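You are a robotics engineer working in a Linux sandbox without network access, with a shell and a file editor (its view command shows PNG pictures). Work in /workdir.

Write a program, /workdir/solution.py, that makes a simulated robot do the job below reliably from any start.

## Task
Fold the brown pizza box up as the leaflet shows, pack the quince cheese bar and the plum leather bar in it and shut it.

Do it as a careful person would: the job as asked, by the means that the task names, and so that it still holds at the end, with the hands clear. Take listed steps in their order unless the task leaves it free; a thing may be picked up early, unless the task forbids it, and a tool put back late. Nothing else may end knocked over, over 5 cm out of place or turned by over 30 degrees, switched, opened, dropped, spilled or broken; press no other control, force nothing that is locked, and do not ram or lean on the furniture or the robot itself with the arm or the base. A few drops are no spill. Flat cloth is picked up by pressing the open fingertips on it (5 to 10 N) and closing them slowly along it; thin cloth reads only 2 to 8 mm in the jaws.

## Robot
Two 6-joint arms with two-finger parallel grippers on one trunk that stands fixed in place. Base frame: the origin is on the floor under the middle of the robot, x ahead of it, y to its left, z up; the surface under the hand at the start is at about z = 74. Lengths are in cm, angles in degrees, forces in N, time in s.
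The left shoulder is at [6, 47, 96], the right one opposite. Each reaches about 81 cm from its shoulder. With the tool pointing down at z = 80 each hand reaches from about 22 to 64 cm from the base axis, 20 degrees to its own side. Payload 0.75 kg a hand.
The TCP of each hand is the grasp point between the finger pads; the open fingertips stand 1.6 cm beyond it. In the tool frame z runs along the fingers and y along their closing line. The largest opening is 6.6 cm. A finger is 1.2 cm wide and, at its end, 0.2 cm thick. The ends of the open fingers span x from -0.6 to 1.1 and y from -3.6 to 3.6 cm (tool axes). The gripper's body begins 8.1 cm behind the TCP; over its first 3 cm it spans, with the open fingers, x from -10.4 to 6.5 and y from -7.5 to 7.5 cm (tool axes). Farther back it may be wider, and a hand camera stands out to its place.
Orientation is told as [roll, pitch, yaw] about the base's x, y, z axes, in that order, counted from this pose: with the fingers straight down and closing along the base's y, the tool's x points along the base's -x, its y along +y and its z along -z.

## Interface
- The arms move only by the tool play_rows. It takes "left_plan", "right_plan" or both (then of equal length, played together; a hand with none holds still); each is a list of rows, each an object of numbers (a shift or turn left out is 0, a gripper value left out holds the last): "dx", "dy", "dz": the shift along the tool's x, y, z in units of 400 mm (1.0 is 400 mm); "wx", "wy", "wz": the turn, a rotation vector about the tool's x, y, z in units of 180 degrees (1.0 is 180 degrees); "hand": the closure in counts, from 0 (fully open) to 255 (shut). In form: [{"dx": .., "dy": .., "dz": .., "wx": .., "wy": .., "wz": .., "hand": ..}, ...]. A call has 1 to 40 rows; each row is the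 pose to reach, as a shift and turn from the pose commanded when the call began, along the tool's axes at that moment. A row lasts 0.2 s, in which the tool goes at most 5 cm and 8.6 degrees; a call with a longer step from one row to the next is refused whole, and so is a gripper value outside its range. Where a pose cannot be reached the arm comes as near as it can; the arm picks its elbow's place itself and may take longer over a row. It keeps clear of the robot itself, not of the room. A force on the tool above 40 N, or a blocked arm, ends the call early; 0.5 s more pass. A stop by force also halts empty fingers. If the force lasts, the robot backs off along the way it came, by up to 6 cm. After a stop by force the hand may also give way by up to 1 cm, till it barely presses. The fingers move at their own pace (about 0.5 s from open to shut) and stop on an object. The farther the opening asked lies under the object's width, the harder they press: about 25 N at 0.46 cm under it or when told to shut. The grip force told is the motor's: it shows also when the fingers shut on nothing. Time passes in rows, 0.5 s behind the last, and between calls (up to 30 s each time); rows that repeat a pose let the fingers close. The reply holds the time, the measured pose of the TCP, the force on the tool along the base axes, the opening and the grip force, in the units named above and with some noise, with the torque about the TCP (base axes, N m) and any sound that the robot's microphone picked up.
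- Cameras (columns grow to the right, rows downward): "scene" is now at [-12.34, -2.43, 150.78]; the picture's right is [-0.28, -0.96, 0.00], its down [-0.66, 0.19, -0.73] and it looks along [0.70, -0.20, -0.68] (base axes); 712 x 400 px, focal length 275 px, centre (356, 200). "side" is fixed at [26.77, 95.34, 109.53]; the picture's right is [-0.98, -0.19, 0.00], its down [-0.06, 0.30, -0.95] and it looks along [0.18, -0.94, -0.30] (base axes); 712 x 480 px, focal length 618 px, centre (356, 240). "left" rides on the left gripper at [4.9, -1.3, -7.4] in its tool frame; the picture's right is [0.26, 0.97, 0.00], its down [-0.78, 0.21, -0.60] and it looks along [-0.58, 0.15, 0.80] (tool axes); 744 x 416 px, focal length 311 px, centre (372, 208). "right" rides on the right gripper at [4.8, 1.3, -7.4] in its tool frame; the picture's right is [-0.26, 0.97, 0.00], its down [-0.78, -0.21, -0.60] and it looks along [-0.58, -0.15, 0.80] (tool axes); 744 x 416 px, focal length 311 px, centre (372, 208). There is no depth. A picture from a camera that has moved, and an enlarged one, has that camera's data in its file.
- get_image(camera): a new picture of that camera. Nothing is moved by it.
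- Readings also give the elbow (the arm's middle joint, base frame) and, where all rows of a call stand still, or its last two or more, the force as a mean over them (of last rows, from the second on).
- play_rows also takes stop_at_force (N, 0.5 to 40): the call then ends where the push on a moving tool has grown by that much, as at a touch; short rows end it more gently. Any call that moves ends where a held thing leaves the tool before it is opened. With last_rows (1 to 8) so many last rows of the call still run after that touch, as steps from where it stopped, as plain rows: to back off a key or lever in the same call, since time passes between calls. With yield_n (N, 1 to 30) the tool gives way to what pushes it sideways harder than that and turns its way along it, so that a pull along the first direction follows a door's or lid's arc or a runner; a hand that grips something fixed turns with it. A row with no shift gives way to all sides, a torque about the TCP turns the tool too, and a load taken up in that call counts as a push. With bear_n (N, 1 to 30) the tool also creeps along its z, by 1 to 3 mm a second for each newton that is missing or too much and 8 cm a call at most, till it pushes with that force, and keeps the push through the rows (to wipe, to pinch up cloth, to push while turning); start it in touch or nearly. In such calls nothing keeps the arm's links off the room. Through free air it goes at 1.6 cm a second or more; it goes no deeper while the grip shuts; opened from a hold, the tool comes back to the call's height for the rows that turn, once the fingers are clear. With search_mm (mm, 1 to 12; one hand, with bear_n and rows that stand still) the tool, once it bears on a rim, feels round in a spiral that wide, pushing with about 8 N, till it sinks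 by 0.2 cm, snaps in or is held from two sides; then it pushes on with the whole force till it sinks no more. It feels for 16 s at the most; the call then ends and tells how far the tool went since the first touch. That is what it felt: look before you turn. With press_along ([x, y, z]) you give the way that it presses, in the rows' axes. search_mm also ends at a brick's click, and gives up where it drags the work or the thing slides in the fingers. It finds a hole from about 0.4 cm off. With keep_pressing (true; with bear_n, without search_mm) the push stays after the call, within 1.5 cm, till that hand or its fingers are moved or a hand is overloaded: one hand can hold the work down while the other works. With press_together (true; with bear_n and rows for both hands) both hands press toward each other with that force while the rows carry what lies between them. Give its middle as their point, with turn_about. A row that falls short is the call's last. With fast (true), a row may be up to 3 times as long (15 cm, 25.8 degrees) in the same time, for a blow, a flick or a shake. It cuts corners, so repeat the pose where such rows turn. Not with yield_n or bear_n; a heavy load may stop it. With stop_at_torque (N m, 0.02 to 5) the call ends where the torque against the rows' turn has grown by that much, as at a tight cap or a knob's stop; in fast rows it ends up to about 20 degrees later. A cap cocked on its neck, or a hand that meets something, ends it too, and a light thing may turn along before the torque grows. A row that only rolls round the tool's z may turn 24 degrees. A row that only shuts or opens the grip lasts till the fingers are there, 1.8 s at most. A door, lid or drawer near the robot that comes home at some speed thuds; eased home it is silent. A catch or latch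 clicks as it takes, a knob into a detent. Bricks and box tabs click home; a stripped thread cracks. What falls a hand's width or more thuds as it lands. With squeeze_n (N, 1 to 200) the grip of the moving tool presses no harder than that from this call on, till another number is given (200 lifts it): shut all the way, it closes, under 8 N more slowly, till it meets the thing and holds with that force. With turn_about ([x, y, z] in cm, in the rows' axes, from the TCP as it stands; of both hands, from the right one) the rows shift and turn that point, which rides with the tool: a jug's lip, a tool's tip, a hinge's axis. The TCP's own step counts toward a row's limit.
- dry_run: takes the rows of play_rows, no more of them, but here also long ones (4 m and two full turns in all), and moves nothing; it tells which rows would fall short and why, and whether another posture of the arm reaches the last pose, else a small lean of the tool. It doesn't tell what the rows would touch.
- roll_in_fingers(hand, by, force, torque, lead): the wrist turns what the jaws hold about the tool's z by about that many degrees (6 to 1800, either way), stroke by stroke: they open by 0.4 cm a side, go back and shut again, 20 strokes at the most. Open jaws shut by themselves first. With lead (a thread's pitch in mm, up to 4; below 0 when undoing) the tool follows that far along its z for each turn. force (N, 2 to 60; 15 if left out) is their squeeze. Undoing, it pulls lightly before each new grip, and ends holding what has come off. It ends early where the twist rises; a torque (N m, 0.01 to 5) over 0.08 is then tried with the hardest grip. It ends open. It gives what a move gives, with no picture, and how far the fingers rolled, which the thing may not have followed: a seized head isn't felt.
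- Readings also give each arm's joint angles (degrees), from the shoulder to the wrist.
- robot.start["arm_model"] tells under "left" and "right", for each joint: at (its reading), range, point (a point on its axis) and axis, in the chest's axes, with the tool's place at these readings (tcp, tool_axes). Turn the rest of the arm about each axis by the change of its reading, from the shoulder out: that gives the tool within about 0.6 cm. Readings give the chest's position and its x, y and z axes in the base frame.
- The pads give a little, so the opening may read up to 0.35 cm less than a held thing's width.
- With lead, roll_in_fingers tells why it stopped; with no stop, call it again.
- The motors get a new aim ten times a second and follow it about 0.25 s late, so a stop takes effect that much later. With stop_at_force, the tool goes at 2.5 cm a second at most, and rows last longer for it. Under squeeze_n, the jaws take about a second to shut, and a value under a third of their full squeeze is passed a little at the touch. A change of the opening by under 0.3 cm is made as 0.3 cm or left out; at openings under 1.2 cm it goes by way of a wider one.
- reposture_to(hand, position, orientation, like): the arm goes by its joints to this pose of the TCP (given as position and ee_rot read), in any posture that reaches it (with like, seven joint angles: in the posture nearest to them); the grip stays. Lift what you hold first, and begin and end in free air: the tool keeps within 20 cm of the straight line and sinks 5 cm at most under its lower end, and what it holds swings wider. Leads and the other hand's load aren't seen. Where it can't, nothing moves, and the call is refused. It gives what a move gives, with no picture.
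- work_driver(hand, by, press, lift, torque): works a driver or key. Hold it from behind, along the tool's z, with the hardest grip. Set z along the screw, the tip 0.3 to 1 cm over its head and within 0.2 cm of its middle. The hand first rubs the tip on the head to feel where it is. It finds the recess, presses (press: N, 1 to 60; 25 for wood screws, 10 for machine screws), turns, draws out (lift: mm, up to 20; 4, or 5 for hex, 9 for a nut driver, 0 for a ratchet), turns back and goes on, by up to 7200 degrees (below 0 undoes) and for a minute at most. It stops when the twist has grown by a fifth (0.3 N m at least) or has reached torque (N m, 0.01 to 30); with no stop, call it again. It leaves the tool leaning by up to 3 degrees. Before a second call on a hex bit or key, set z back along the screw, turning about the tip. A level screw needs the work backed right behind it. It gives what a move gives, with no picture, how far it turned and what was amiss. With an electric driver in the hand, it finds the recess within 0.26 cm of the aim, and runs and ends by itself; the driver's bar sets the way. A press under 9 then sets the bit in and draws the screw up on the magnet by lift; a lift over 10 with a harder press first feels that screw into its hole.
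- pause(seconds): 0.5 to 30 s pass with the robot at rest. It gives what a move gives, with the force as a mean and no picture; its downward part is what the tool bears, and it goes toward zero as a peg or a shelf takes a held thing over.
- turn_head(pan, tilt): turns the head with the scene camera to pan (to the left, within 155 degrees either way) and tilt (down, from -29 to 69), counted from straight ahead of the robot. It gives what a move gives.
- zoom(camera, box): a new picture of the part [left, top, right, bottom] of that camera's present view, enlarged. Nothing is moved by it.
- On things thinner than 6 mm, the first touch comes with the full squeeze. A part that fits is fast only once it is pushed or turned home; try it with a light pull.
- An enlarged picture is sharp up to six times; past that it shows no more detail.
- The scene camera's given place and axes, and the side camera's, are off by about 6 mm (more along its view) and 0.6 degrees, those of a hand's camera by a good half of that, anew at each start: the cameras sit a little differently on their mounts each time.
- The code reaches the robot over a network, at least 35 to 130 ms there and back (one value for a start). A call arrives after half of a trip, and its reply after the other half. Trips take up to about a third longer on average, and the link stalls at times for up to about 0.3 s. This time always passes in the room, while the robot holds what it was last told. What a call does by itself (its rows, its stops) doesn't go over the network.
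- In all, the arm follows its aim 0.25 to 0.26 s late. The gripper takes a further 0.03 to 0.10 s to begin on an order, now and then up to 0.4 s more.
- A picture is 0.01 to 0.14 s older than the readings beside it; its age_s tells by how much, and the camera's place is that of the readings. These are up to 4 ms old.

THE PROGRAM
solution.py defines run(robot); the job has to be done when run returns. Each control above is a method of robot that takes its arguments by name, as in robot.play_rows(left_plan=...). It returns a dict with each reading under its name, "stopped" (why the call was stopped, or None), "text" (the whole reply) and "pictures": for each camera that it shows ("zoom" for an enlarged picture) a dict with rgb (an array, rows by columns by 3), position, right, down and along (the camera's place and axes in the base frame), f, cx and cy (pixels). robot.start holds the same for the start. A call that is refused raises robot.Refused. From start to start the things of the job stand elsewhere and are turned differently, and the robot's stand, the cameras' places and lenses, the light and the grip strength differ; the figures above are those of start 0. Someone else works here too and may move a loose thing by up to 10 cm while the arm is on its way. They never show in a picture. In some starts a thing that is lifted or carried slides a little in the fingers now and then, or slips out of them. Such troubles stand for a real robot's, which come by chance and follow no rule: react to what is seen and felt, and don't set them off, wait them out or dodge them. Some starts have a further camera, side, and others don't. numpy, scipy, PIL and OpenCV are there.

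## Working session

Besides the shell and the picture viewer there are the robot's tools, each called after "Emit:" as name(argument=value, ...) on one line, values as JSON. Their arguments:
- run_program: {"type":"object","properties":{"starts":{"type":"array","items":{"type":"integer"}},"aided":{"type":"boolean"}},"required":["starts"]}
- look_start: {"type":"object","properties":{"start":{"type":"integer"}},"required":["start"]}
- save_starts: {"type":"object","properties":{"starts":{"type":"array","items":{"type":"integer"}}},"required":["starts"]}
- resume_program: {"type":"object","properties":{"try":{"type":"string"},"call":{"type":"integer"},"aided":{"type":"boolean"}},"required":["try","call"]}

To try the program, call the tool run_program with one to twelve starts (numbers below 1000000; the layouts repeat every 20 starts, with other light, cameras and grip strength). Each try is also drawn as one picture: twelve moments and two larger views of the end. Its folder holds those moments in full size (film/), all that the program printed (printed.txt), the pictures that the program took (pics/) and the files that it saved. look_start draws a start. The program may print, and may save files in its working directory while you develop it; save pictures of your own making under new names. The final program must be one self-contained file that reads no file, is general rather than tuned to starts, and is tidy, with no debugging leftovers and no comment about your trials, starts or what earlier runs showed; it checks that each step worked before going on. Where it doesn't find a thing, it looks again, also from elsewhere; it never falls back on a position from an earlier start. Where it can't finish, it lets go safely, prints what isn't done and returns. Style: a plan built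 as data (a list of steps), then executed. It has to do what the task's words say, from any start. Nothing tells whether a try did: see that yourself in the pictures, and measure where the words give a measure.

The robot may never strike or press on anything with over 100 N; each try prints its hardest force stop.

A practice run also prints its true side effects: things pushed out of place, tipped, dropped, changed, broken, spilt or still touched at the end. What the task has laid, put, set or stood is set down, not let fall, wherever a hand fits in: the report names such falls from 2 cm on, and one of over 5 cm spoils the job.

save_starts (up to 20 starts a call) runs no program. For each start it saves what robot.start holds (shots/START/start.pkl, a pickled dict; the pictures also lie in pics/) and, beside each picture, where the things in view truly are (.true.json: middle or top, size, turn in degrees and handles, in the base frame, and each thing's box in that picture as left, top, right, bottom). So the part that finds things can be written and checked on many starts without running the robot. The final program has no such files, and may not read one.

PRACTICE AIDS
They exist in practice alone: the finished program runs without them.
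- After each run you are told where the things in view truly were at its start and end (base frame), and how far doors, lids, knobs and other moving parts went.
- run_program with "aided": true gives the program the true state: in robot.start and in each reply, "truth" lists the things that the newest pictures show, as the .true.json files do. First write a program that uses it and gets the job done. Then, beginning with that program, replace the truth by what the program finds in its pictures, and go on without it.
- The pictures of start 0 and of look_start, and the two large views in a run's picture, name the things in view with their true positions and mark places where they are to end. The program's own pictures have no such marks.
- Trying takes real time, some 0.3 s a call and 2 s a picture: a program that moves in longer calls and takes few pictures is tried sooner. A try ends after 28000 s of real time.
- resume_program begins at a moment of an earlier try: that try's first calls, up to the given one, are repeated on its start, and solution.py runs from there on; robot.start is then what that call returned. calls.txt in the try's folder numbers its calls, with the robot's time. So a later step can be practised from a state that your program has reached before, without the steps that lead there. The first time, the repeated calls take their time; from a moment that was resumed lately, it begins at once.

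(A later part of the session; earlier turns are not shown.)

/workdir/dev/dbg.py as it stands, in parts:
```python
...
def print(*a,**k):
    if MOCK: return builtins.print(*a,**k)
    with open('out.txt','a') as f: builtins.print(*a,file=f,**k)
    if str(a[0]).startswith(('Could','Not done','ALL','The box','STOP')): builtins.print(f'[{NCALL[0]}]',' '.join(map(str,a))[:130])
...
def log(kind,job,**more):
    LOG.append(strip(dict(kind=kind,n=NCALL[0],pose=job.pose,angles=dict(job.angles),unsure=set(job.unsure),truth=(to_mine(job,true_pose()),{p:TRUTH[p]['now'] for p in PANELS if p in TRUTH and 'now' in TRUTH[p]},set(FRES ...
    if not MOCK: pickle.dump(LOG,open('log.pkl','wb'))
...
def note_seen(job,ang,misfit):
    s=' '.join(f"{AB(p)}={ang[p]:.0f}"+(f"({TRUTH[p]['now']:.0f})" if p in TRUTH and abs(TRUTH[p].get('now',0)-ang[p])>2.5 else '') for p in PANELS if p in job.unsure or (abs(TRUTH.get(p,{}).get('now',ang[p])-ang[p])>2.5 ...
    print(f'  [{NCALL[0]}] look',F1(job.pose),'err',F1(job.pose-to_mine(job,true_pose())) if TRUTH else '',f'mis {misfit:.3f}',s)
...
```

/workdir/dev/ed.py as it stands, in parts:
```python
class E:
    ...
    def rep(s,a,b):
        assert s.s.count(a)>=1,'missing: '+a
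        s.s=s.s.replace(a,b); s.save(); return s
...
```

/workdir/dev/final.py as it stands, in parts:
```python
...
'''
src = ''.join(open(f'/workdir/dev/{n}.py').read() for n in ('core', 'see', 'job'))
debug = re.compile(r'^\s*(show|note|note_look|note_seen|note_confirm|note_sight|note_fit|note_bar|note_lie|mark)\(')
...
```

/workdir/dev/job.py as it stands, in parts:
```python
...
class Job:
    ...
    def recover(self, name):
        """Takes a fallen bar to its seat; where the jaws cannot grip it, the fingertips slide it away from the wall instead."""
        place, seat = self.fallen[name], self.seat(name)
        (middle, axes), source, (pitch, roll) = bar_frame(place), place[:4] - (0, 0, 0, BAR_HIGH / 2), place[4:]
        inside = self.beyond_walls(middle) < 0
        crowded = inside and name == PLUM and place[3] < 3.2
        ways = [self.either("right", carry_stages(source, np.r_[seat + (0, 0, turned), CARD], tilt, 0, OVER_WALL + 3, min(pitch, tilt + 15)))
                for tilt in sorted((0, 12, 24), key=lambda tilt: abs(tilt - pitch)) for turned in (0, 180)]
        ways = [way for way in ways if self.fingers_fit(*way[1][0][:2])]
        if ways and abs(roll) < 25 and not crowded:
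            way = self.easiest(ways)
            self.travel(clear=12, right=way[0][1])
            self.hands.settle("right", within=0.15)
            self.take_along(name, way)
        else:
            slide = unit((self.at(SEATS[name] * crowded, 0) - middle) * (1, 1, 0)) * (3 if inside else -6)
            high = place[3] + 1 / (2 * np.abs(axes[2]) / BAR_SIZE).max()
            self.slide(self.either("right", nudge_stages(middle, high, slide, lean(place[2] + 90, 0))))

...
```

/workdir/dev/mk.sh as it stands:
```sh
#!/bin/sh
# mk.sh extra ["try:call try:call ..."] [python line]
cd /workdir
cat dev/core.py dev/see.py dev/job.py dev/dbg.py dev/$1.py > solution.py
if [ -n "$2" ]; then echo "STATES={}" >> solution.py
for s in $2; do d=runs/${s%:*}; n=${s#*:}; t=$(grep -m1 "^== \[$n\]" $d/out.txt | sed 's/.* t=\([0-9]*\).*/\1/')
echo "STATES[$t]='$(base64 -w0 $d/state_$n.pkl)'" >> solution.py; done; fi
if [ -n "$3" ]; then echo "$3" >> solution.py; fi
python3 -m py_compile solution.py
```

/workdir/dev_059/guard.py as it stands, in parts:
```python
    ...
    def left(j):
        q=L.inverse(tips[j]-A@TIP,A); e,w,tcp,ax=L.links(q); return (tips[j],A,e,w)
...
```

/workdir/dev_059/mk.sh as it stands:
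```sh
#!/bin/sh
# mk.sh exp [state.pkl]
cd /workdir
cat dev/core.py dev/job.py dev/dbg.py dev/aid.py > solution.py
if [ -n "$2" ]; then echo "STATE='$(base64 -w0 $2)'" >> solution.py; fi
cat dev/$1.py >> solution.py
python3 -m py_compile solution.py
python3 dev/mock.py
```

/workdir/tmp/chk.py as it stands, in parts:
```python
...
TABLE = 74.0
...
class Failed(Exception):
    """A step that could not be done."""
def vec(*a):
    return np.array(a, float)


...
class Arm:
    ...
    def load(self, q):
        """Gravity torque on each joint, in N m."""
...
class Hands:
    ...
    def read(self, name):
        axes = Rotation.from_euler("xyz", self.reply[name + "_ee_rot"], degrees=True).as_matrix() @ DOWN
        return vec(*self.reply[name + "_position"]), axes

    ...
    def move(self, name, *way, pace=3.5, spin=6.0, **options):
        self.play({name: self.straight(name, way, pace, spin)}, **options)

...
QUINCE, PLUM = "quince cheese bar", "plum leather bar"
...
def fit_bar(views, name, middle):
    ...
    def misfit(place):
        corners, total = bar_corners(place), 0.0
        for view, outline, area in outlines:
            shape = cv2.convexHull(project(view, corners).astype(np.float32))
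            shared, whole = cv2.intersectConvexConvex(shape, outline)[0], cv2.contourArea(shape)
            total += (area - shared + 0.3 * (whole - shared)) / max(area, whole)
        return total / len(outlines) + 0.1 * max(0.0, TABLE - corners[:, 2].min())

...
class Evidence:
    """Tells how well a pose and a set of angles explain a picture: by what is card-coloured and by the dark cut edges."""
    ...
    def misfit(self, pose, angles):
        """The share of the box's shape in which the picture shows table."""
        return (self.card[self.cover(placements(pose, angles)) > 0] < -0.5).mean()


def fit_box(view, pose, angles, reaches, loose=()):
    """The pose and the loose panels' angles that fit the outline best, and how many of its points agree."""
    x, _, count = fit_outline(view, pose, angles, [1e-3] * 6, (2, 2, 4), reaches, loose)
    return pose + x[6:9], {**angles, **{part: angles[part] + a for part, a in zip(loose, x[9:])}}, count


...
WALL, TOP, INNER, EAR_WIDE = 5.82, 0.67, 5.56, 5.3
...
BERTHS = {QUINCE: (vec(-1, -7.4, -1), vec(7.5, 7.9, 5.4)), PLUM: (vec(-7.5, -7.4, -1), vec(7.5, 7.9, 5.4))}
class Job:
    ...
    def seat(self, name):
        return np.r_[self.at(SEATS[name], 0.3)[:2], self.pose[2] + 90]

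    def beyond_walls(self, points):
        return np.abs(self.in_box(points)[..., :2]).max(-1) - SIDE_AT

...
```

Emit:
resume_program(try="092_start77", call=577, aided=true)

```text
start 77: the program ran to its end; ended at 1464 s after 194 calls; force stops 0; side effects: plum bar was dropped, not set down; quince bar was dropped, not set down; quince cheese bar was let fall 7 cm into its place; plum leather bar was let fall 6 cm into its place; picture: runs/103_start77/film.png
truly, at the start (base frame, cm): brown pizza box middle [30.2, 8.2, 74.1], turned 9.0 degrees; quince cheese bar middle [28.9, -15.8, 74.8], turned -88.0 degrees; brown pizza box inside top [30.2, 8.4, 74.3], turned 9.0 degrees; plum leather bar middle [44.4, -15.1, 74.8], turned 90.0 degrees; brown pizza box right side middle [41.1, 10.0, 74.1], turned to -0.0 degrees (shut 90.0, open 0.0); brown pizza box back wall middle [28.3, 19.6, 74.1], turned to -0.0 degrees (shut 90.0, open 0.0); brown pizza box right back ear middle [39.3, 21.1, 74.1], turned to 0.0 degrees (shut 90.0, open 0.0); brown pizza box inner wall middle [33.1, -9.6, 74.1], turned to -0.0 degrees (shut 90.0, open 0.0); brown pizza box wall top middle [32.6, -6.4, 74.1], turned to -0.0 degrees (shut 90.0, open 0.0); brown pizza box front wall middle [32.0, -3.2, 74.1], turned to -0.0 degrees (shut 90.0, open 0.0); brown pizza box left side middle [19.3, 6.4, 74.1], turned to -0.0 degrees (shut 90.0, open 0.0); brown pizza box right front ear middle [42.9, -1.1, 74.1], turned to -0.0 degrees (shut 90.0, open 0.0); brown pizza box left back ear middle [17.5, 17.6, 74.1], turned to 0.0 degrees (shut 90.0, open 0.0); brown pizza box left front ear middle [21.1, -4.7, 74.1], turned to -0.0 degrees (shut 90.0, open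 0.0); brown pizza box lid middle [26.6, 30.5, 74.1], turned to 0.0 degrees (shut 90.0, open 0.0); brown pizza box right lid wing middle [36.3, 32.5, 74.1], turned to 0.0 degrees (shut 90.0, open 0.0)
truly, at the end (base frame, cm): brown pizza box middle [37.9, -15.7, 74.1], turned 5.0 degrees; quince cheese bar middle [40.5, -14.7, 75.1], turned 7.0 degrees; brown pizza box inside top [37.9, -15.6, 74.3], turned 5.0 degrees; plum leather bar middle [32.8, -17.1, 75.1], turned 6.0 degrees; brown pizza box wall top middle [38.6, -24.1, 79.9], turned to 93.7 degrees (shut 90.0, open 0.0); brown pizza box front wall middle [38.6, -24.4, 77.1], turned to 89.5 degrees (shut 90.0, open 0.0); brown pizza box inner wall middle [38.6, -23.7, 77.0], turned to 85.6 degrees (shut 90.0, open 0.0); brown pizza box left side middle [29.7, -16.4, 77.1], turned to 89.6 degrees (shut 90.0, open 0.0); brown pizza box lid flap middle [37.3, -9.4, 94.7], turned to 75.2 degrees (shut 90.0, open 0.0); brown pizza box left lid wing middle [29.6, -8.2, 86.5], turned to 91.7 degrees (shut 90.0, open 0.0); brown pizza box right side middle [46.0, -15.0, 77.1], turned to 89.9 degrees (shut 90.0, open 0.0); brown pizza box lid middle [37.0, -5.2, 86.6], turned to 51.1 degrees (shut 90.0, open 0.0); pizza box leaflet middle [63.3, 35.4, 87.3], turned -74.0 degrees; brown pizza box right lid wing middle [44.7, -6.8, 86.5], turned to 93.8 degrees (shut 90.0, open 0.0); brown pizza box left back ear middle [31.9, -7.8, 77.1], turned to 89.0 degrees (shut 90.0, open 0.0); brown pizza box right back ear middle [42.3, -6.9, 77.1], turned to 89.0 degrees (shut 90.0, open 0.0)
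truly, parts that move: brown pizza box right side turns from 90 (shut) to 0 (open) degrees: -0 at the start, -0 to 89.9 on the way, 89.9 at the end; brown pizza box back wall turns from 90 (shut) to 0 (open) degrees: -0 at the start, -0 to 90.5 on the way, 82.8 at the end; brown pizza box right back ear turns from 90 (shut) to 0 (open) degrees: 0 at the start, 0 to 91.1 on the way, 89 at the end; brown pizza box inner wall turns from 90 (shut) to 0 (open) degrees: -0 at the start, -0 to 97.3 on the way, 85.6 at the end; brown pizza box wall top turns from 90 (shut) to 0 (open) degrees: -0 at the start, -0 to 93.7 on the way, 93.7 at the end; brown pizza box front wall turns from 90 (shut) to 0 (open) degrees: -0 at the start, -0 to 90.3 on the way, 89.5 at the end; brown pizza box left side turns from 90 (shut) to 0 (open) degrees: -0 at the start, -0 to 89.6 on the way, 89.6 at the end; brown pizza box right front ear turns from 90 (shut) to 0 (open) degrees: -0 at the start, -0 to 89.6 on the way, 89.6 at the end
[578] quin uv 12.7,-22.0 z 0.8 yaw -94 tilt 0 fresh
[588] Could not pack the quince cheese bar at this go: staged drop
[599] lie quin 4 36.1,-12.4,123.2,1.2,0.0,2.1 0.017 true 36.1,-12.4,123.3,1.1,0.0
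[599] quin uv 0.5,-0.1 z 1.1 yaw 29 tilt 0 fresh
[611] quin uv 2.7,0.2 z 1.1 yaw -0 tilt 0 fresh
[612] plum uv 19.8,-6.0 z 0.8 yaw -4 tilt 0 fresh
[631] Could not pack the plum leather bar at this go: staged drop
[635] plum uv -5.3,-0.5 z 1.1 yaw 1 tilt 0 fresh
[715] Could not shut the lid at this go: the left hand does not reach [ 38.2 -19.7  81.7]
[744] Could not shut the lid at this go: the left hand does not reach [ 38.6 -19.2  80.1]
[764] Could not shut the lid at this go: the left hand does not reach [ 38.7 -19.1  79.6]
[771] Not done shut the lid
```

```bash
cd /workdir && sh dev/mk.sh z1 "092_start77:577" "DROPS={QUINCE:[(5.5,-2.5,0)],PLUM:[(5.6,0,0)]}"
```

```text
(no output)
```

Emit:
resume_program(try="092_start77", call=577, aided=true)

```text
start 77: the program ran to its end; ended at 1410 s after 169 calls; force stops 0; side effects: quince bar was dropped, not set down; quince cheese bar was let fall 7 cm into its place; plum leather bar was let fall 4 cm into its place; picture: runs/104_start77/film.png
truly, at the start (base frame, cm): brown pizza box middle [30.2, 8.2, 74.1], turned 9.0 degrees; quince cheese bar middle [28.9, -15.8, 74.8], turned -88.0 degrees; brown pizza box inside top [30.2, 8.4, 74.3], turned 9.0 degrees; plum leather bar middle [44.4, -15.1, 74.8], turned 90.0 degrees; brown pizza box right side middle [41.1, 10.0, 74.1], turned to -0.0 degrees (shut 90.0, open 0.0); brown pizza box back wall middle [28.3, 19.6, 74.1], turned to -0.0 degrees (shut 90.0, open 0.0); brown pizza box right back ear middle [39.3, 21.1, 74.1], turned to 0.0 degrees (shut 90.0, open 0.0); brown pizza box inner wall middle [33.1, -9.6, 74.1], turned to -0.0 degrees (shut 90.0, open 0.0); brown pizza box wall top middle [32.6, -6.4, 74.1],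 turned to -0.0 degrees (shut 90.0, open 0.0); brown pizza box front wall middle [32.0, -3.2, 74.1], turned to -0.0 degrees (shut 90.0, open 0.0); brown pizza box left side middle [19.3, 6.4, 74.1], turned to -0.0 degrees (shut 90.0, open 0.0); brown pizza box right front ear middle [42.9, -1.1, 74.1], turned to -0.0 degrees (shut 90.0, open 0.0); brown pizza box left back ear middle [17.5, 17.6, 74.1], turned to 0.0 degrees (shut 90.0, open 0.0); brown pizza box left front ear middle [21.1, -4.7, 74.1], turned to -0.0 degrees (shut 90.0, open 0.0); brown pizza box lid middle [26.6, 30.5, 74.1], turned to 0.0 degrees (shut 90.0, open 0.0); brown pizza box right lid wing middle [36.3, 32.5, 74.1], turned to 0.0 degrees (shut 90.0, open 0.0)
truly, at the end (base frame, cm): brown pizza box middle [34.9, -12.5, 74.1], turned 6.0 degrees; quince cheese bar middle [38.5, -13.5, 75.1], turned 14.0 degrees; plum leather bar middle [37.7, -11.8, 76.8], turned 6.0 degrees; brown pizza box wall top middle [35.7, -20.8, 80.0], turned to 83.1 degrees (shut 90.0, open 0.0); brown pizza box front wall middle [35.8, -21.2, 77.1], turned to 89.6 degrees (shut 90.0, open 0.0); brown pizza box inner wall middle [35.7, -20.4, 77.2], turned to 96.1 degrees (shut 90.0, open 0.0); brown pizza box lid flap middle [35.7, -20.0, 76.9], turned to 86.2 degrees (shut 90.0, open 0.0); brown pizza box lid middle [34.8, -11.9, 79.6], turned to 93.7 degrees (shut 90.0, open 0.0); brown pizza box left side middle [26.8, -13.3, 77.1], turned to 89.6 degrees (shut 90.0, open 0.0); brown pizza box left lid wing middle [27.3, -12.9, 77.4], turned to 92.5 degrees (shut 90.0, open 0.0); brown pizza box right lid wing middle [42.4, -11.4, 77.4], turned to 94.2 degrees (shut 90.0, open 0.0); brown pizza box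 right side middle [43.0, -11.7, 77.1], turned to 89.6 degrees (shut 90.0, open 0.0); pizza box leaflet middle [63.3, 35.4, 87.3], turned -74.0 degrees; brown pizza box left back ear middle [28.9, -4.8, 77.1], turned to 90.2 degrees (shut 90.0, open 0.0); brown pizza box back wall middle [34.0, -3.8, 77.1], turned to 88.5 degrees (shut 90.0, open 0.0); brown pizza box right back ear middle [39.3, -3.7, 77.1], turned to 89.5 degrees (shut 90.0, open 0.0)
truly, parts that move: brown pizza box right side turns from 90 (shut) to 0 (open) degrees: -0 at the start, -0 to 89.6 on the way, 89.6 at the end; brown pizza box back wall turns from 90 (shut) to 0 (open) degrees: -0 at the start, -0 to 90.4 on the way, 88.5 at the end; brown pizza box right back ear turns from 90 (shut) to 0 (open) degrees: 0 at the start, 0 to 91.1 on the way, 89.5 at the end; brown pizza box inner wall turns from 90 (shut) to 0 (open) degrees: -0 at the start, -0 to 97.2 on the way, 96.1 at the end; brown pizza box wall top turns from 90 (shut) to 0 (open) degrees: -0 at the start, -0 to 83.8 on the way, 83.1 at the end; brown pizza box front wall turns from 90 (shut) to 0 (open) degrees: -0 at the start, -0 to 90.1 on the way, 89.6 at the end; brown pizza box left side turns from 90 (shut) to 0 (open) degrees: -0 at the start, -0 to 89.6 on the way, 89.6 at the end; brown pizza box right front ear turns from 90 (shut) to 0 (open) degrees: -0 at the start, -0 to 89.6 on the way, 89.6 at the end
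[578] quin uv 12.7,-22.0 z 0.8 yaw -94 tilt 0 fresh
[588] Could not pack the quince cheese bar at this go: staged drop
[599] lie quin 4 41.1,-14.5,-82.0,1.2,0.0,-5.7 0.026 true 41.1,-14.6,98.3,1.1,0.0
[599] quin uv 5.4,-2.7 z 1.1 yaw 4 tilt 0 fresh
[615] lie quin 4 39.2,-14.0,102.3,1.1,0.0,-0.3 0.015 true 39.1,-14.0,102.3,1.1,0.0
[615] quin uv 3.4,-1.9 z 1.1 yaw 8 tilt 0 fresh
[619] plum uv 19.7,-6.1 z 0.8 yaw -4 tilt 0 fresh
[636] Could not pack the plum leather bar at this go: staged drop
[647] lie plum 4 41.1,-11.6,95.9,2.8,1.5,13.9 0.031 true 41.0,-11.6,96.3,2.8,7.0
[647] plum uv 5.6,-0.2 z 2.8 yaw 0 tilt 7 fresh
[665] lie plum 4 38.3,-12.0,-83.9,2.6,0.2,4.6 0.019 true 38.2,-12.0,96.3,2.8,0.0
[665] plum uv 2.8,-0.3 z 2.8 yaw 0 tilt 0 fresh
[746] ALL DONE | BW=88 FBE=89 FFE=90 FLW=94 FaS=90 FW=90 IW=96 L=94 LF=86 NBE=90 NFE=90 NLW=92 NS=90 WT=83 @34.9,-12.5 6 t0
```

```bash
cd /workdir && sh dev/mk.sh z1 "092_start77:577" "DROPS={QUINCE:[(10.9,0,0)],PLUM:[(6.5,-7.5,20)]}"
```

```text
(no output)
```

Emit:
resume_program(try="092_start77", call=577, aided=true)

```text
start 77: the program ran to its end; ended at 1364 s after 138 calls; force stops 0; side effects: none; picture: runs/105_start77/film.png
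truly, at the start (base frame, cm): brown pizza box middle [30.2, 8.2, 74.1], turned 9.0 degrees; quince cheese bar middle [28.9, -15.8, 74.8], turned -88.0 degrees; brown pizza box inside top [30.2, 8.4, 74.3], turned 9.0 degrees; plum leather bar middle [44.4, -15.1, 74.8], turned 90.0 degrees; brown pizza box right side middle [41.1, 10.0, 74.1], turned to -0.0 degrees (shut 90.0, open 0.0); brown pizza box back wall middle [28.3, 19.6, 74.1], turned to -0.0 degrees (shut 90.0, open 0.0); brown pizza box right back ear middle [39.3, 21.1, 74.1], turned to 0.0 degrees (shut 90.0, open 0.0); brown pizza box inner wall middle [33.1, -9.6, 74.1], turned to -0.0 degrees (shut 90.0, open 0.0); brown pizza box wall top middle [32.6, -6.4, 74.1], turned to -0.0 degrees (shut 90.0, open 0.0); brown pizza box front wall middle [32.0, -3.2, 74.1], turned to -0.0 degrees (shut 90.0, open 0.0); brown pizza box left side middle [19.3, 6.4, 74.1], turned to -0.0 degrees (shut 90.0, open 0.0); brown pizza box right front ear middle [42.9, -1.1, 74.1], turned to -0.0 degrees (shut 90.0, open 0.0); brown pizza box left back ear middle [17.5, 17.6, 74.1], turned to 0.0 degrees (shut 90.0, open 0.0); brown pizza box left front ear middle [21.1, -4.7, 74.1], turned to -0.0 degrees (shut 90.0, open 0.0); brown pizza box lid middle [26.6, 30.5, 74.1], turned to 0.0 degrees (shut 90.0, open 0.0); brown pizza box right lid wing middle [36.3, 32.5, 74.1], turned to 0.0 degrees (shut 90.0, open 0.0)
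truly, at the end (base frame, cm): brown pizza box middle [35.3, -12.3, 74.1], turned 5.0 degrees; quince cheese bar middle [38.6, -11.8, 75.1], turned 5.0 degrees; plum leather bar middle [32.6, -12.1, 75.1], turned 6.0 degrees; brown pizza box wall top middle [36.1, -20.6, 80.0], turned to 83.3 degrees (shut 90.0, open 0.0); brown pizza box front wall middle [36.1, -21.0, 77.1], turned to 89.6 degrees (shut 90.0, open 0.0); brown pizza box inner wall middle [36.1, -20.3, 77.2], turned to 95.9 degrees (shut 90.0, open 0.0); brown pizza box lid flap middle [36.0, -19.8, 77.1], turned to 86.3 degrees (shut 90.0, open 0.0); brown pizza box lid middle [35.3, -11.6, 79.7], turned to 93.6 degrees (shut 90.0, open 0.0); brown pizza box left side middle [27.2, -13.1, 77.1], turned to 89.6 degrees (shut 90.0, open 0.0); brown pizza box left lid wing middle [27.7, -12.6, 77.5], turned to 92.4 degrees (shut 90.0, open 0.0); pizza box leaflet middle [63.3, 35.4, 87.3], turned -74.0 degrees; brown pizza box right lid wing middle [42.8, -11.2, 77.5], turned to 94.2 degrees (shut 90.0, open 0.0); brown pizza box right side middle [43.5, -11.6, 77.1], turned to 89.7 degrees (shut 90.0, open 0.0); brown pizza box left back ear middle [29.3, -4.5, 77.1], turned to 89.7 degrees (shut 90.0, open 0.0); brown pizza box back wall middle [34.5, -3.6, 77.1], turned to 87.9 degrees (shut 90.0, open 0.0); brown pizza box right back ear middle [39.7, -3.5, 77.1], turned to 89.5 degrees (shut 90.0, open 0.0)
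truly, parts that move: brown pizza box right side turns from 90 (shut) to 0 (open) degrees: -0 at the start, -0 to 89.7 on the way, 89.7 at the end; brown pizza box back wall turns from 90 (shut) to 0 (open) degrees: -0 at the start, -0 to 90.4 on the way, 87.9 at the end; brown pizza box right back ear turns from 90 (shut) to 0 (open) degrees: 0 at the start, 0 to 91.1 on the way, 89.5 at the end; brown pizza box inner wall turns from 90 (shut) to 0 (open) degrees: -0 at the start, -0 to 96.9 on the way, 95.9 at the end; brown pizza box wall top turns from 90 (shut) to 0 (open) degrees: -0 at the start, -0 to 83.8 on the way, 83.3 at the end; brown pizza box front wall turns from 90 (shut) to 0 (open) degrees: -0 at the start, -0 to 90 on the way, 89.6 at the end; brown pizza box left side turns from 90 (shut) to 0 (open) degrees: -0 at the start, -0 to 89.6 on the way, 89.6 at the end; brown pizza box right front ear turns from 90 (shut) to 0 (open) degrees: -0 at the start, -0 to -0 on the way, -0 at the end
[578] quin uv 12.7,-22.0 z 0.8 yaw -94 tilt 0 fresh
[588] Could not pack the quince cheese bar at this go: staged drop
[602] lie quin 4 46.3,-11.1,94.5,2.1,0.0,39.1 0.091 true 46.1,-11.0,94.3,0.8,0.0
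[602] quin uv 10.6,0.4 z 0.8 yaw -0 tilt 0 fresh
[623] lie quin 4 46.1,-10.9,-86.0,0.9,0.0,-0.0 0.095 true 46.1,-11.0,94.3,0.8,0.0
[623] quin uv 10.6,0.4 z 0.8 yaw -0 tilt 0 fresh
[634] quin uv 15.9,1.6 z 0.8 yaw -0 tilt 0 fresh
[657] quin uv 2.5,0.2 z 1.1 yaw -1 tilt 0 fresh
[658] plum uv 20.0,-7.0 z 0.8 yaw -9 tilt 0 fresh
[667] Could not pack the plum leather bar at this go: staged drop
[678] lie plum 4 42.7,-18.8,114.3,6.8,5.3,-6.1 0.045 true 42.6,-18.9,114.3,7.0,4.0
[678] plum uv 6.4,-7.6 z 7.0 yaw 18 tilt 4 fresh
[692] plum uv -2.8,0.5 z 1.1 yaw 0 tilt 0 fresh
[715] ALL DONE | BW=88 FBE=90 FLW=94 FaS=90 FW=90 IW=96 L=94 LF=86 NBE=90 NLW=92 NS=90 WT=83 @35.3,-12.3 5 t0
```

```bash
cd /workdir && grep -v "^    [lr] " runs/103_start77/out.txt | sed -n '/\[63[0-9]\] look/,$p' | sed -e 's/FBE=[0-9]* //;s/FFE=[0-9]* //;s/NBE=[0-9]* //;s/NFE=[0-9]* //;s/FaS=[0-9]* //;s/NS=[0-9]* //;s/[FN]LW=[0-9]* //g' | cut -c1-125 | head -24; echo; grep -v "^    [lr] " runs/104_start77/out.txt | sed -n '/shut the lid t/,$p' | sed -e 's/FBE=[0-9]* //;s/FFE=[0-9]* //;s/NBE=[0-9]* //;s/NFE=[0-9]* //;s/FaS=[0-9]* //;s/NS=[0-9]* //;s/[FN]LW=[0-9]* //g' | cut -c1-125 | head -20
```

```text
  [634] look 35.1,-11.8,5.3 err 0.1,0.1,0.1 mis 0.001 IW=101(96) FFE=93(90)
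  bar q 38.2,-11.6,-81.0 0.74 true 37.8,-11.4,-84.7
  bar p 31.4,-12.8,-87.0 0.59 true 29.9,-12.8,-83.7
== [635] shut the lid t=1196 | BW=10 FW=90 IW=96 LF=74 WT=83 @34.6,-12.2 5 t0
  [640] taken r:e -0.1,0.0,-0.1 F 4,5,6 o0.84 | BW=10 FW=90 IW=97 LF=74 WT=83 @34.6,-12.1 5 t0
  [644] up l:e -0.0,0.1,-0.1 F -8,12,-1 o0.06 | BW=90 FW=90 IW=97 L=10 LF=74 WT=83 @34.9,-12.4 4 t0
  [648] low l:e 0.0,0.0,0.2 F -9,12,4 o0.06 r:e -0.1,-0.1,-0.1 F 8,2,-5 o0.0 | BW=90 FW=90 IW=96 L=61 LF=74 WT=83 @34.9,-12.4
  [649] look 35.3,-12.0,4.7 err 0.0,0.1,0.3 mis 0.000 IW=101(96) BW=90 L=64(61) FFE=93(90)
  [652] pushed l:e -0.0,-0.0,-0.1 F -8,12,3 o0.06 r:e 0.3,-0.3,0.0 F -5,-5,3 o0.0 | BW=85 FW=90 IW=96 L=69 LF=102 WT=83 @34.9
  [653] in l:e 0.1,-0.1,0.1 F -9,14,5 o0.06 r:e 0.4,-0.3,0.0 F 0,-1,4 o0.0 | BW=87 FW=90 IW=96 L=79 LF=106 WT=83 @34.9,-12.4 
  [655] shut l:e 0.6,-1.0,2.7 F -9,13,17 o0.06 | BW=88 FW=90 IW=96 L=83 LF=94 WT=83 @35.4,-13.4 4 t0
  [657] lid 78 l:e 0.1,-0.2,0.0 F 10,-17,-7 o0.06 | BW=87 FW=90 IW=96 L=84 LF=93 WT=83 @35.3,-13.3 4 t0
  [658] low l:e 0.1,-0.2,0.0 F 10,-17,-7 o0.06 r:e -0.1,0.0,-0.1 F 0,1,-8 o0.0 | BW=87 FW=90 IW=96 L=84 LF=93 WT=83 @35.3,-13
  [659] look 35.8,-12.9,4.6 err 0.1,0.1,0.3 mis 0.000 IW=101(96) BW=90(87) L=64(84) LF=74(93) FFE=93(90)
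  [663] pushed l:e 0.0,-0.1,0.2 F 2,-3,-8 o0.06 r:e -0.2,-0.1,0.0 F -7,-3,3 o0.0 | BW=87 FW=90 IW=96 L=84 LF=93 WT=83 @35.3,-
  [664] in l:e 0.2,0.1,0.0 F -11,15,5 o0.06 r:e 0.4,0.9,1.8 F -6,1,24 o0.0 | BW=88 FW=90 IW=96 L=84 LF=93 WT=83 @35.3,-13.3 4
  [666] shut l:e 0.6,-0.8,2.7 F -6,10,16 o0.06 | BW=88 FW=90 IW=96 L=83 LF=94 WT=83 @35.7,-14.3 4 t0
  [668] lid 74 l:e 0.1,-0.1,0.2 F 12,-19,-6 o0.06 | BW=87 FW=90 IW=96 L=84 LF=93 WT=83 @35.7,-14.2 4 t0
  [669] low l:e 0.1,-0.1,0.2 F 11,-18,-6 o0.06 r:e -0.1,-0.2,-0.1 F 1,0,-7 o0.0 | BW=87 FW=90 IW=96 L=84 LF=93 WT=83 @35.7,-1
  [670] look 36.2,-13.8,4.5 err 0.1,0.1,0.1 mis 0.000 IW=101(96) BW=90(87) L=64(84) LF=74(93) FFE=93(90)
  [673] pushed l:e 0.0,-0.1,0.0 F -9,15,1 o0.06 r:e 0.1,-0.0,-0.1 F -7,-3,4 o0.0 | BW=87 FW=90 IW=96 L=84 LF=93 WT=83 @35.7,-
  [674] in l:e 0.1,-0.1,-0.0 F -12,18,4 o0.06 r:e 0.7,1.0,1.6 F -5,0,25 o0.0 | BW=88 FW=90 IW=96 L=84 LF=93 WT=83 @35.7,-14.2
  [676] shut l:e 0.5,-1.1,2.6 F -9,15,16 o0.06 | BW=88 FW=90 IW=96 L=83 LF=94 WT=83 @36.3,-15.8 3 t0
  [678] lid 70 l:e -0.0,-0.3,0.1 F 12,-20,-6 o0.06 | BW=87 FW=90 IW=96 L=84 LF=93 WT=83 @36.2,-15.8 3 t0

== [665] shut the lid t=1260 | BW=9 FW=90 IW=96 LF=74 WT=83 @35.0,-12.4 6 t0
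  [669] taken r:e 0.0,0.0,0.1 F -2,-1,5 o0.84 | BW=10 FW=90 IW=97 LF=74 WT=84 @35.0,-12.3 6 t0
  [673] up l:e -0.0,0.1,-0.1 F -9,12,-0 o0.0 | BW=90 FW=90 IW=97 L=10 LF=74 WT=84 @35.3,-12.6 5 t0
  [677] low l:e 0.2,-0.1,0.2 F -4,7,4 o0.0 r:e 0.0,-0.1,0.0 F 10,3,-6 o0.0 | BW=90 FW=90 IW=96 L=8 LF=74 WT=83 @36.3,-22.5 18
  [678] look 34.7,-12.2,7.5 err -2.1,9.9,-10.8 mis 0.000 IW=101(96) BW=90 L=64(8) FFE=93(90)
  [682] pushed l:e 0.0,0.0,-0.0 F -8,12,2 o0.0 r:e -0.1,0.0,-0.0 F -6,-4,4 o0.0 | BW=90 FW=90 IW=96 L=7 LF=74 WT=83 @36.3,-22
  [683] in l:e 0.1,0.2,-0.1 F -10,16,4 o0.0 r:e 0.1,0.0,0.1 F 1,-0,4 o0.0 | BW=90 FW=90 IW=96 L=5 LF=91 WT=83 @36.7,-23.7 19 
  [685] shut l:e 0.1,0.1,-0.1 F -9,14,4 o0.0 | BW=73 FW=90 IW=96 L=3 LF=91 WT=83 @37.5,-26.4 21 t0
  [687] lid 58 l:e 0.0,-0.1,0.0 F 10,-16,-6 o0.0 | BW=72 FW=90 IW=96 L=3 LF=75 WT=83 @37.7,-26.7 21 t0
  [688] low l:e 0.0,-0.1,0.0 F 10,-17,-7 o0.0 r:e -0.0,0.1,-0.1 F 1,0,-7 o0.0 | BW=72 FW=90 IW=96 L=3 LF=75 WT=83 @37.7,-26.7
  [689] look 34.8,-13.0,7.8 err -3.4,13.4,-13.5 mis 0.000 IW=101(96) BW=90(72) L=64(3) FFE=93(90)
  [693] pushed l:e 0.0,-0.1,0.1 F -8,12,2 o0.0 r:e 0.1,-0.1,0.1 F -6,-4,4 o0.0 | BW=76 FW=90 IW=96 L=3 LF=75 WT=83 @37.7,-26.
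  [694] in l:e 0.0,-0.0,0.1 F -9,15,5 o0.0 r:e 0.1,-0.1,0.1 F -0,0,4 o0.0 | BW=78 FW=90 IW=96 L=3 LF=75 WT=83 @37.7,-26.7 21 
  [696] shut l:e -0.0,-0.1,0.1 F -7,12,4 o0.0 | BW=76 FW=90 IW=96 LF=75 WT=83 @37.7,-26.9 21 t0
  [698] lid 58 l:e 0.0,-0.2,0.2 F 10,-18,-7 o0.0 | BW=74 FW=90 IW=96 LF=75 WT=83 @37.9,-27.3 22 t0
  [699] low l:e 0.0,-0.1,0.2 F 10,-16,-7 o0.0 r:e -0.0,0.2,0.0 F -0,1,-7 o0.0 | BW=74 FW=90 IW=96 LF=75 WT=83 @37.9,-27.3 22 
  [700] look 34.9,-13.8,8.0 err -3.5,13.2,-14.3 mis 0.000 IW=101(96) BW=90(74) L=64(2) FFE=93(90)
  [704] pushed l:e 0.0,-0.1,0.0 F -6,11,2 o0.0 r:e -0.2,-0.0,0.1 F -6,-3,3 o0.0 | BW=76 FW=90 IW=96 L=3 LF=75 WT=83 @37.9,-27
  [705] in l:e -0.1,-0.0,0.1 F -10,16,4 o0.0 r:e -0.1,0.0,0.1 F 2,-0,5 o0.0 | BW=79 FW=90 IW=96 L=3 LF=75 WT=83 @37.9,-27.3 2
  [707] shut l:e -0.0,-0.1,0.2 F -9,14,6 o0.0 | BW=75 FW=90 IW=96 LF=75 WT=83 @38.0,-27.8 22 t0
```

```bash
cd /workdir && export OMP_NUM_THREADS=1 OPENBLAS_NUM_THREADS=1 && cat > dev/t_lie.py <<'EOF'
import sys,glob,pickle,time,numpy as np
from multiprocessing import Pool
src=''.join(open(f'/workdir/dev/{n}.py').read() for n in ('core','see'))
V={'now':src}
for w in (0.15,0.08):
    for p in (0,0.01):
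        V[f'w{w} p{p}']=src.replace('0.3 * (whole - shared)',f'{w} * (whole - shared)').replace("return total / len(outlines) +",f"return total / len(outlines) + {p} * place[3] +")
if len(sys.argv)>1: V={'now':src}
def one(a):
    k,f=a; G={}; exec(V[k],G); d=pickle.load(open(f,'rb')); t=time.time()
    p,m=G['fit_bar'](d['views'],d['name'],d['middle']); tr=d['true']
    tilt=np.degrees(np.arccos(abs(G['bar_frame'](p)[1][2,2]))); tt=min(tr[4],180-tr[4])
    return np.linalg.norm(p[:2]-tr[:2]),p[3]-tr[3],tilt-tt,m,time.time()-t
fs=sorted(glob.glob('/workdir/runs/1*/lie_*.pkl'))
with Pool(4) as P:
    for k in V:
        r=np.array(P.map(one,[(k,f) for f in fs]))
        print(k,'xy max %.2f'%r[:,0].max(),'z',np.round(r[:,1],1).tolist(),'tilt',np.round(r[:,2]).astype(int).tolist(),'mis %.2f t %.1f'%(r[:,3].max(),r[:,4].max()))
EOF
timeout 550 python3 dev/t_lie.py
```

```text
now xy max 0.22 z [0.1, -0.0, 0.1, -0.3, 0.1, 0.1, 0.0, -0.0, -0.2, 1.3, 0.1, -0.2] tilt [0, -1, 0, 0, 2, 6, 0, 7, 5, 39, 0, 4] mis 0.09 t 1.0
w0.15 p0 xy max 0.19 z [0.1, -0.0, 0.1, -0.3, 0.1, 0.2, 0.0, -0.0, -0.0, 0.1, 0.1, -0.0] tilt [0, -1, 1, 0, 2, 6, 0, 7, 9, 0, 0, -3] mis 0.05 t 1.1
w0.15 p0.01 xy max 0.12 z [0.1, -0.0, 0.0, -0.3, 0.1, 0.1, 0.0, -0.0, -0.2, 0.1, 0.1, -0.2] tilt [0, -1, 2, 0, 2, 4, 2, 6, 3, 0, 0, 2] mis 0.09 t 1.0
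w0.08 p0 xy max 0.19 z [0.1, -0.0, 0.1, -0.1, 0.1, 0.2, 0.0, 0.0, -0.0, 0.1, 0.1, -0.1] tilt [0, -1, 1, -1, 2, 6, 1, 7, 9, 0, 0, 1] mis 0.03 t 1.2
w0.08 p0.01 xy max 0.14 z [0.1, -0.0, 0.0, -0.3, 0.1, 0.0, 0.0, -0.2, -0.2, 0.1, 0.1, -0.2] tilt [0, -1, 2, -1, 2, 2, 2, -2, 2, 0, 0, 1] mis 0.08 t 1.0
```

```bash
cd /workdir && ls runs/104_start77/pics | grep png | tr '\n' ' ' | cut -c1-900; echo; for d in runs/09[2-5]* runs/10[0-5]*; do [ -f $d/out.txt ] && echo -n "$(basename $d):$(grep -m1 ' low l:' $d/out.txt | grep -o ' L=[0-9]*') "; done; echo; grep -v "^    [lr] " runs/104_start77/out.txt | grep -m2 " up l:\| low l:" | cut -c1-200;  grep -v "^    [lr] " runs/105_start77/out.txt | grep -m2 " up l:\| low l:" | cut -c1-200
```

```text
637_scene.png 638_scene.png 642_right.png 643_zoom.png 651_zoom.png 652_scene.png 653_zoom.png 655_right.png 657_right.png 659_right.png 667_zoom.png 668_scene.png 669_zoom.png 671_right.png 673_right.png 675_right.png 676_scene.png 679_right.png 682_zoom.png 687_zoom.png 690_right.png 691_zoom.png 699_zoom.png 700_scene.png 701_zoom.png 703_right.png 705_right.png 707_right.png 717_zoom.png 718_scene.png 719_zoom.png 721_right.png 723_right.png 725_right.png 728_zoom.png 738_zoom.png 747_zoom.png 749_zoom.png 759_zoom.png 761_zoom.png 770_zoom.png 772_zoom.png 773_zoom.png 777_zoom.png 782_zoom.png 786_zoom.png 797_zoom.png 806_zoom.png 808_zoom.png 

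092_start60: L=60 092_start62: L=61 092_start64: L=61 092_start65: L=61 092_start67: L=61 092_start70: L=61 092_start73: L=61 092_start74: L=60 092_start76: L=60 092_start77: L=62 092_start78: L=60 092_start79: L=60 093_start78: L=60 094_start101: 094_start108: L=59 094_start115: L=62 095_start101: L=60 100_start77: L=62 102_start77: L=62 103_start77: L=61 104_start77: L=8 105_start77: L=61 
  [673] up l:e -0.0,0.1,-0.1 F -9,12,-0 o0.0 | BW=90 FBE=91 FFE=90 FLW=95 FaS=90 FW=90 IW=97 L=10 LF=74 NBE=91 NFE=90 NLW=93 NS=90 WT=84 @35.3,-12.6 5 t0
  [677] low l:e 0.2,-0.1,0.2 F -4,7,4 o0.0 r:e 0.0,-0.1,0.0 F 10,3,-6 o0.0 | BW=90 FBE=91 FFE=90 FLW=95 FaS=90 FW=90 IW=96 L=8 LF=74 NBE=91 NFE=90 NLW=93 NS=90 WT=83 @36.3,-22.5 18 t0
  [701] up l:e -0.0,0.1,0.0 F -9,13,-1 o0.0 | BW=90 FBE=91 FLW=95 FaS=90 FW=90 IW=97 L=10 LF=74 NBE=91 NLW=93 NS=90 WT=84 @35.3,-12.5 5 t0
  [705] low l:e 0.0,-0.1,0.2 F -8,12,3 o0.0 r:e 0.1,0.0,-0.0 F 10,2,-5 o0.0 | BW=90 FBE=91 FLW=95 FaS=90 FW=90 IW=96 L=61 LF=74 NBE=91 NLW=93 NS=90 WT=83 @35.3,-12.6 5 t0
```

```bash
cd /workdir && cat dev/ld.py | head -30; sed -n '/^class Evidence/,/^def measure_from/p' dev/see.py | sed -n '/def score/,$p'; sed -n '/    def tuck_flap/,/h.play/p' dev/job.py
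```

```text
import pickle,sys,glob,time
exec(open('/workdir/dev/core.py').read()); exec(open('/workdir/dev/see.py').read())
np.set_printoptions(precision=2,suppress=True,linewidth=200)
F1=lambda a:','.join(f'{x:.1f}' for x in a); F2=lambda a:','.join(f'{x:.2f}' for x in a)
def load(run,kind):
    out=[]; d=f'/workdir/runs/{run}'; L=pickle.load(open(d+'/log.pkl','rb'))
    calls=[int(l.split()[0]) for l in open(d+'/calls.txt') if l.split()[-1] in('get_image','zoom')]
    files=sorted([f for f in glob.glob(d+'/pics/*.png') if not f.split('/')[-1].startswith('000')],key=lambda f:int(f.split('/')[-1].split('_')[0]))
    F=dict(zip(calls[::-1],files[::-1]))
    for e in L:
        if e['kind']==kind:
            e['run']=run
            if 'view' in e:
                if e['n'] not in F: continue
                e['view']['rgb']=cv2.imread(F[e['n']])[...,::-1].copy(); e['file']=F[e['n']]
            out.append(e)
    return out
    def score(self, pose, angles):
        view, placement = self.view, placements(pose, angles)
        axes = placement[1][RIM_PANEL[FLUTED]]
        points = rim_points(placement, FLUTED) + axes[:, :, 2] * (CARD / 2 - 0.02)
        rays, pixels = points - view["position"], project(view, points)
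        depth = rays @ view["along"]
        facing = -np.einsum("nij,nj,ni->n", axes, RIM_OUT[FLUTED], rays) / depth
        shown = np.flatnonzero((facing > 0.2) & in_view(view, points))
        shown = shown[depth_of_card(view, placement, pixels[shown]) > depth[shown] - 0.3]
        dark = sample(self.lines, pixels[None, shown])[0] if len(shown) else 0.0
        pixel = (frame(pose)[0] - view["position"]) @ view["along"] / view["f"]
        return pixel ** 2 * float(np.vdot(self.card, self.cover(placement))) + 0.6 * ((dark - 0.2) * np.minimum(facing[shown], 0.8)).sum()

    def locate(self, pose, angles, turns):
        """The pose, turned by one of these angles and shifted anywhere nearby, that best covers the card."""
        card, best = cv2.copyMakeBorder(self.card[::4, ::4], *[30] * 4, cv2.BORDER_CONSTANT), (-np.inf, pose)
        middle = np.r_[pose[:2], TABLE]
        pixels_per_cm = (project(self.view, middle + np.array([X, Y])) - project(self.view, middle)).T
        for yaw in turns:
            turned = pose + (0, 0, yaw)
            score = cv2.matchTemplate(card, self.cover(placements(turned, angles))[::4, ::4].astype(np.float32), cv2.TM_CCORR)
            i, j = np.unravel_index(score.argmax(), score.shape)
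            if score[i, j] > best[0]:
                best = score[i, j], turned + np.r_[np.linalg.solve(pixels_per_cm, 4 * vec(j - 30, i - 30)), 0]
        return best[1]

    def scan(self, pose, angles, choices, pull=0.004):
        """The best of the choices of angles for some panels; a slight pull keeps them where they were if the picture does not tell."""
        tries = [dict(zip(choices, values)) for values in product(*choices.values())]
        return {**angles, **max(tries, key=lambda t: self.score(pose, {**angles, **t}) - pull * sum(abs(t[p] - angles[p]) for p in t))}

    def misfit(self, pose, angles):
        """The share of the box's shape in which the picture shows table."""
        return (self.card[self.cover(placements(pose, angles)) > 0] < -0.5).mean()


def fit_box(view, pose, angles, reaches, loose=()):
    """The pose and the loose panels' angles that fit the outline best, and how many of its points agree."""
    x, _, count = fit_outline(view, pose, angles, [1e-3] * 6, (2, 2, 4), reaches, loose)
    return pose + x[6:9], {**angles, **{part: angles[part] + a for part, a in zip(loose, x[9:])}}, count


def measure_from(evidence, pose, angles, unsure, turns):
    def tuck_flap(self, goal):
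        """The right fingertips push the flap in while the left ones lower the lid; tells whether it stays down."""
        h = self.hands
        self.expect({"back wall": 90, "lid": 64})
        self.travel(right=self.on_flap(64, 30, 4))
        show(h, "low", "left", "right")
        view = self.zoom_on_box()
        note_look(self, view)
        self.pose = fit_box(view, self.pose, self.angles, (12, 6, 3, 3), ("back wall", "lid", "lid flap"))[0]
        note_seen(self, self.angles, 0)
        h.play({"left": h.straight("left", [self.on_lid(90, 64, 11.9)]), "right": h.straight("right", [self.on_flap(64, 30, 1)])})
```

```bash
cd /workdir && export OMP_NUM_THREADS=1 OPENBLAS_NUM_THREADS=1 && cat > dev/t_tuck.py <<'EOF'
exec(open('/workdir/dev/ld.py').read())
import os
for d in sorted(glob.glob('/workdir/runs/09[2-5]*')+glob.glob('/workdir/runs/10[0-5]*')):
    if not os.path.exists(d+'/log.pkl'): continue
    o=[]
    for e in load(os.path.basename(d),'look'):
        if e['angles']['lid']==64 and e['angles']['back wall']==90 and 'lid' in e['unsure']:
            p,a,c=fit_box(e['view'],e['pose'],e['angles'],(12,6,3,3),("back wall","lid","lid flap"))
            o.append(f"{Evidence(e['view']).misfit(p,a):.2f}/{c}/L{e['truth'][1]['lid']:.0f}")
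    print(os.path.basename(d)[:3],*o[:5],end=' | ')
EOF
timeout 500 python3 dev/t_tuck.py
```

```text
092 0.00/159/L60 | 092 0.00/160/L61 | 092 0.00/134/L61 | 092 0.00/112/L61 | 092 0.00/158/L61 | 092 0.00/163/L61 | 092 0.00/165/L61 | 092 0.00/160/L60 | 092 0.00/161/L60 | 092 0.00/161/L62 | 092 0.00/120/L60 | 092 0.00/147/L60 | 093 0.00/143/L60 | 094 | 094 0.00/161/L59 | 094 0.00/129/L62 | 095 0.00/163/L60 | 100 0.00/160/L62 | 102 0.00/159/L62 | 103 0.00/160/L61 0.11/96/L84 0.11/97/L84 0.00/150/L69 0.00/177/L76 | 104 0.35/5/L8 0.46/3/L3 0.45/5/L2 0.00/160/L62 | 105 0.00/159/L61 | 
```

```bash
cd /workdir && cat > tmp/e3.py <<'EOF'
import sys; sys.path.insert(0,'/workdir/dev')
from ed import E
s=E('see')
s.rep('0.3 * (whole - shared)','0.15 * (whole - shared)').rep("return total / len(outlines) +","return total / len(outlines) + 0.01 * place[3] +")
s.rep('''"""The place at which a bar covers its colour in all these pictures and little else; and how well it does."""''','''"""The lowest place at which a bar covers its colour in all these pictures and little else; and the misfit that is left."""''')
j=E('job')
j.rep("BERTHS = {QUINCE: (vec(-1, -7.4, -1), vec(7.5, 7.9, 5.4)), PLUM: (vec(-7.5, -7.4, -1), vec(7.5, 7.9, 5.4))}",
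      "BERTHS = {QUINCE: (vec(-0.6, -6.9, -1), vec(6.9, 7.9, 5.4)), PLUM: (vec(-6.9, -6.9, -1), vec(6.9, 7.9, 5.4))}")
j.rep("self.pose, self.bars, self.fallen = None, {}, {}","self.pose, self.bars, self.fallen, self.set_down = None, {}, {}, None")
j.rep('''        h, (above, take, lift, across, lower, leave) = self.hands, stages
''','''        h, (above, take, lift, across, lower, leave), self.set_down = self.hands, stages, None
''')
j.rep('''        h.move("right", *leave, pace=1.5, jolts=1)
''','''        h.move("right", *leave, pace=1.5, jolts=1)
        self.set_down = name
''')
j.rep('''            if score < 0.4:
                raise Failed(f"the {name} is not where it was")''','''            if score < 0.4 or (clear > WALL and self.beyond_walls(np.r_[place[:2], TABLE]) < 6):
                raise Failed(f"the {name} is not where it was")''')
j.rep('''"""A bar that is neither plainly on its seat nor well away from the box has fallen on its way, and is looked at closely."""''',
      '''"""A bar in or near the box is looked at closely, unless it was set down and is seen on its seat."""''')
j.rep("if np.linalg.norm(off[:2]) < 1.4 and","if self.set_down == name and np.linalg.norm(off[:2]) < 1.4 and")
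j.rep('''("back wall", "lid", "lid flap"))[0]
        note_seen(self, self.angles, 0)
''','''("back wall", "lid", "lid flap"))[0]
        note_seen(self, self.angles, 0)
        if Evidence(view).misfit(self.pose, self.angles) > 0.25:
            raise Failed("the lid has not come over the box")
''')
EOF
python3 tmp/e3.py && python3 dev/final.py tmp/chk.py
sh dev/mk.sh z1 "103_start77:635" "STEP=16"
```

```text
unused global _
undefined set() 1907 lines
```

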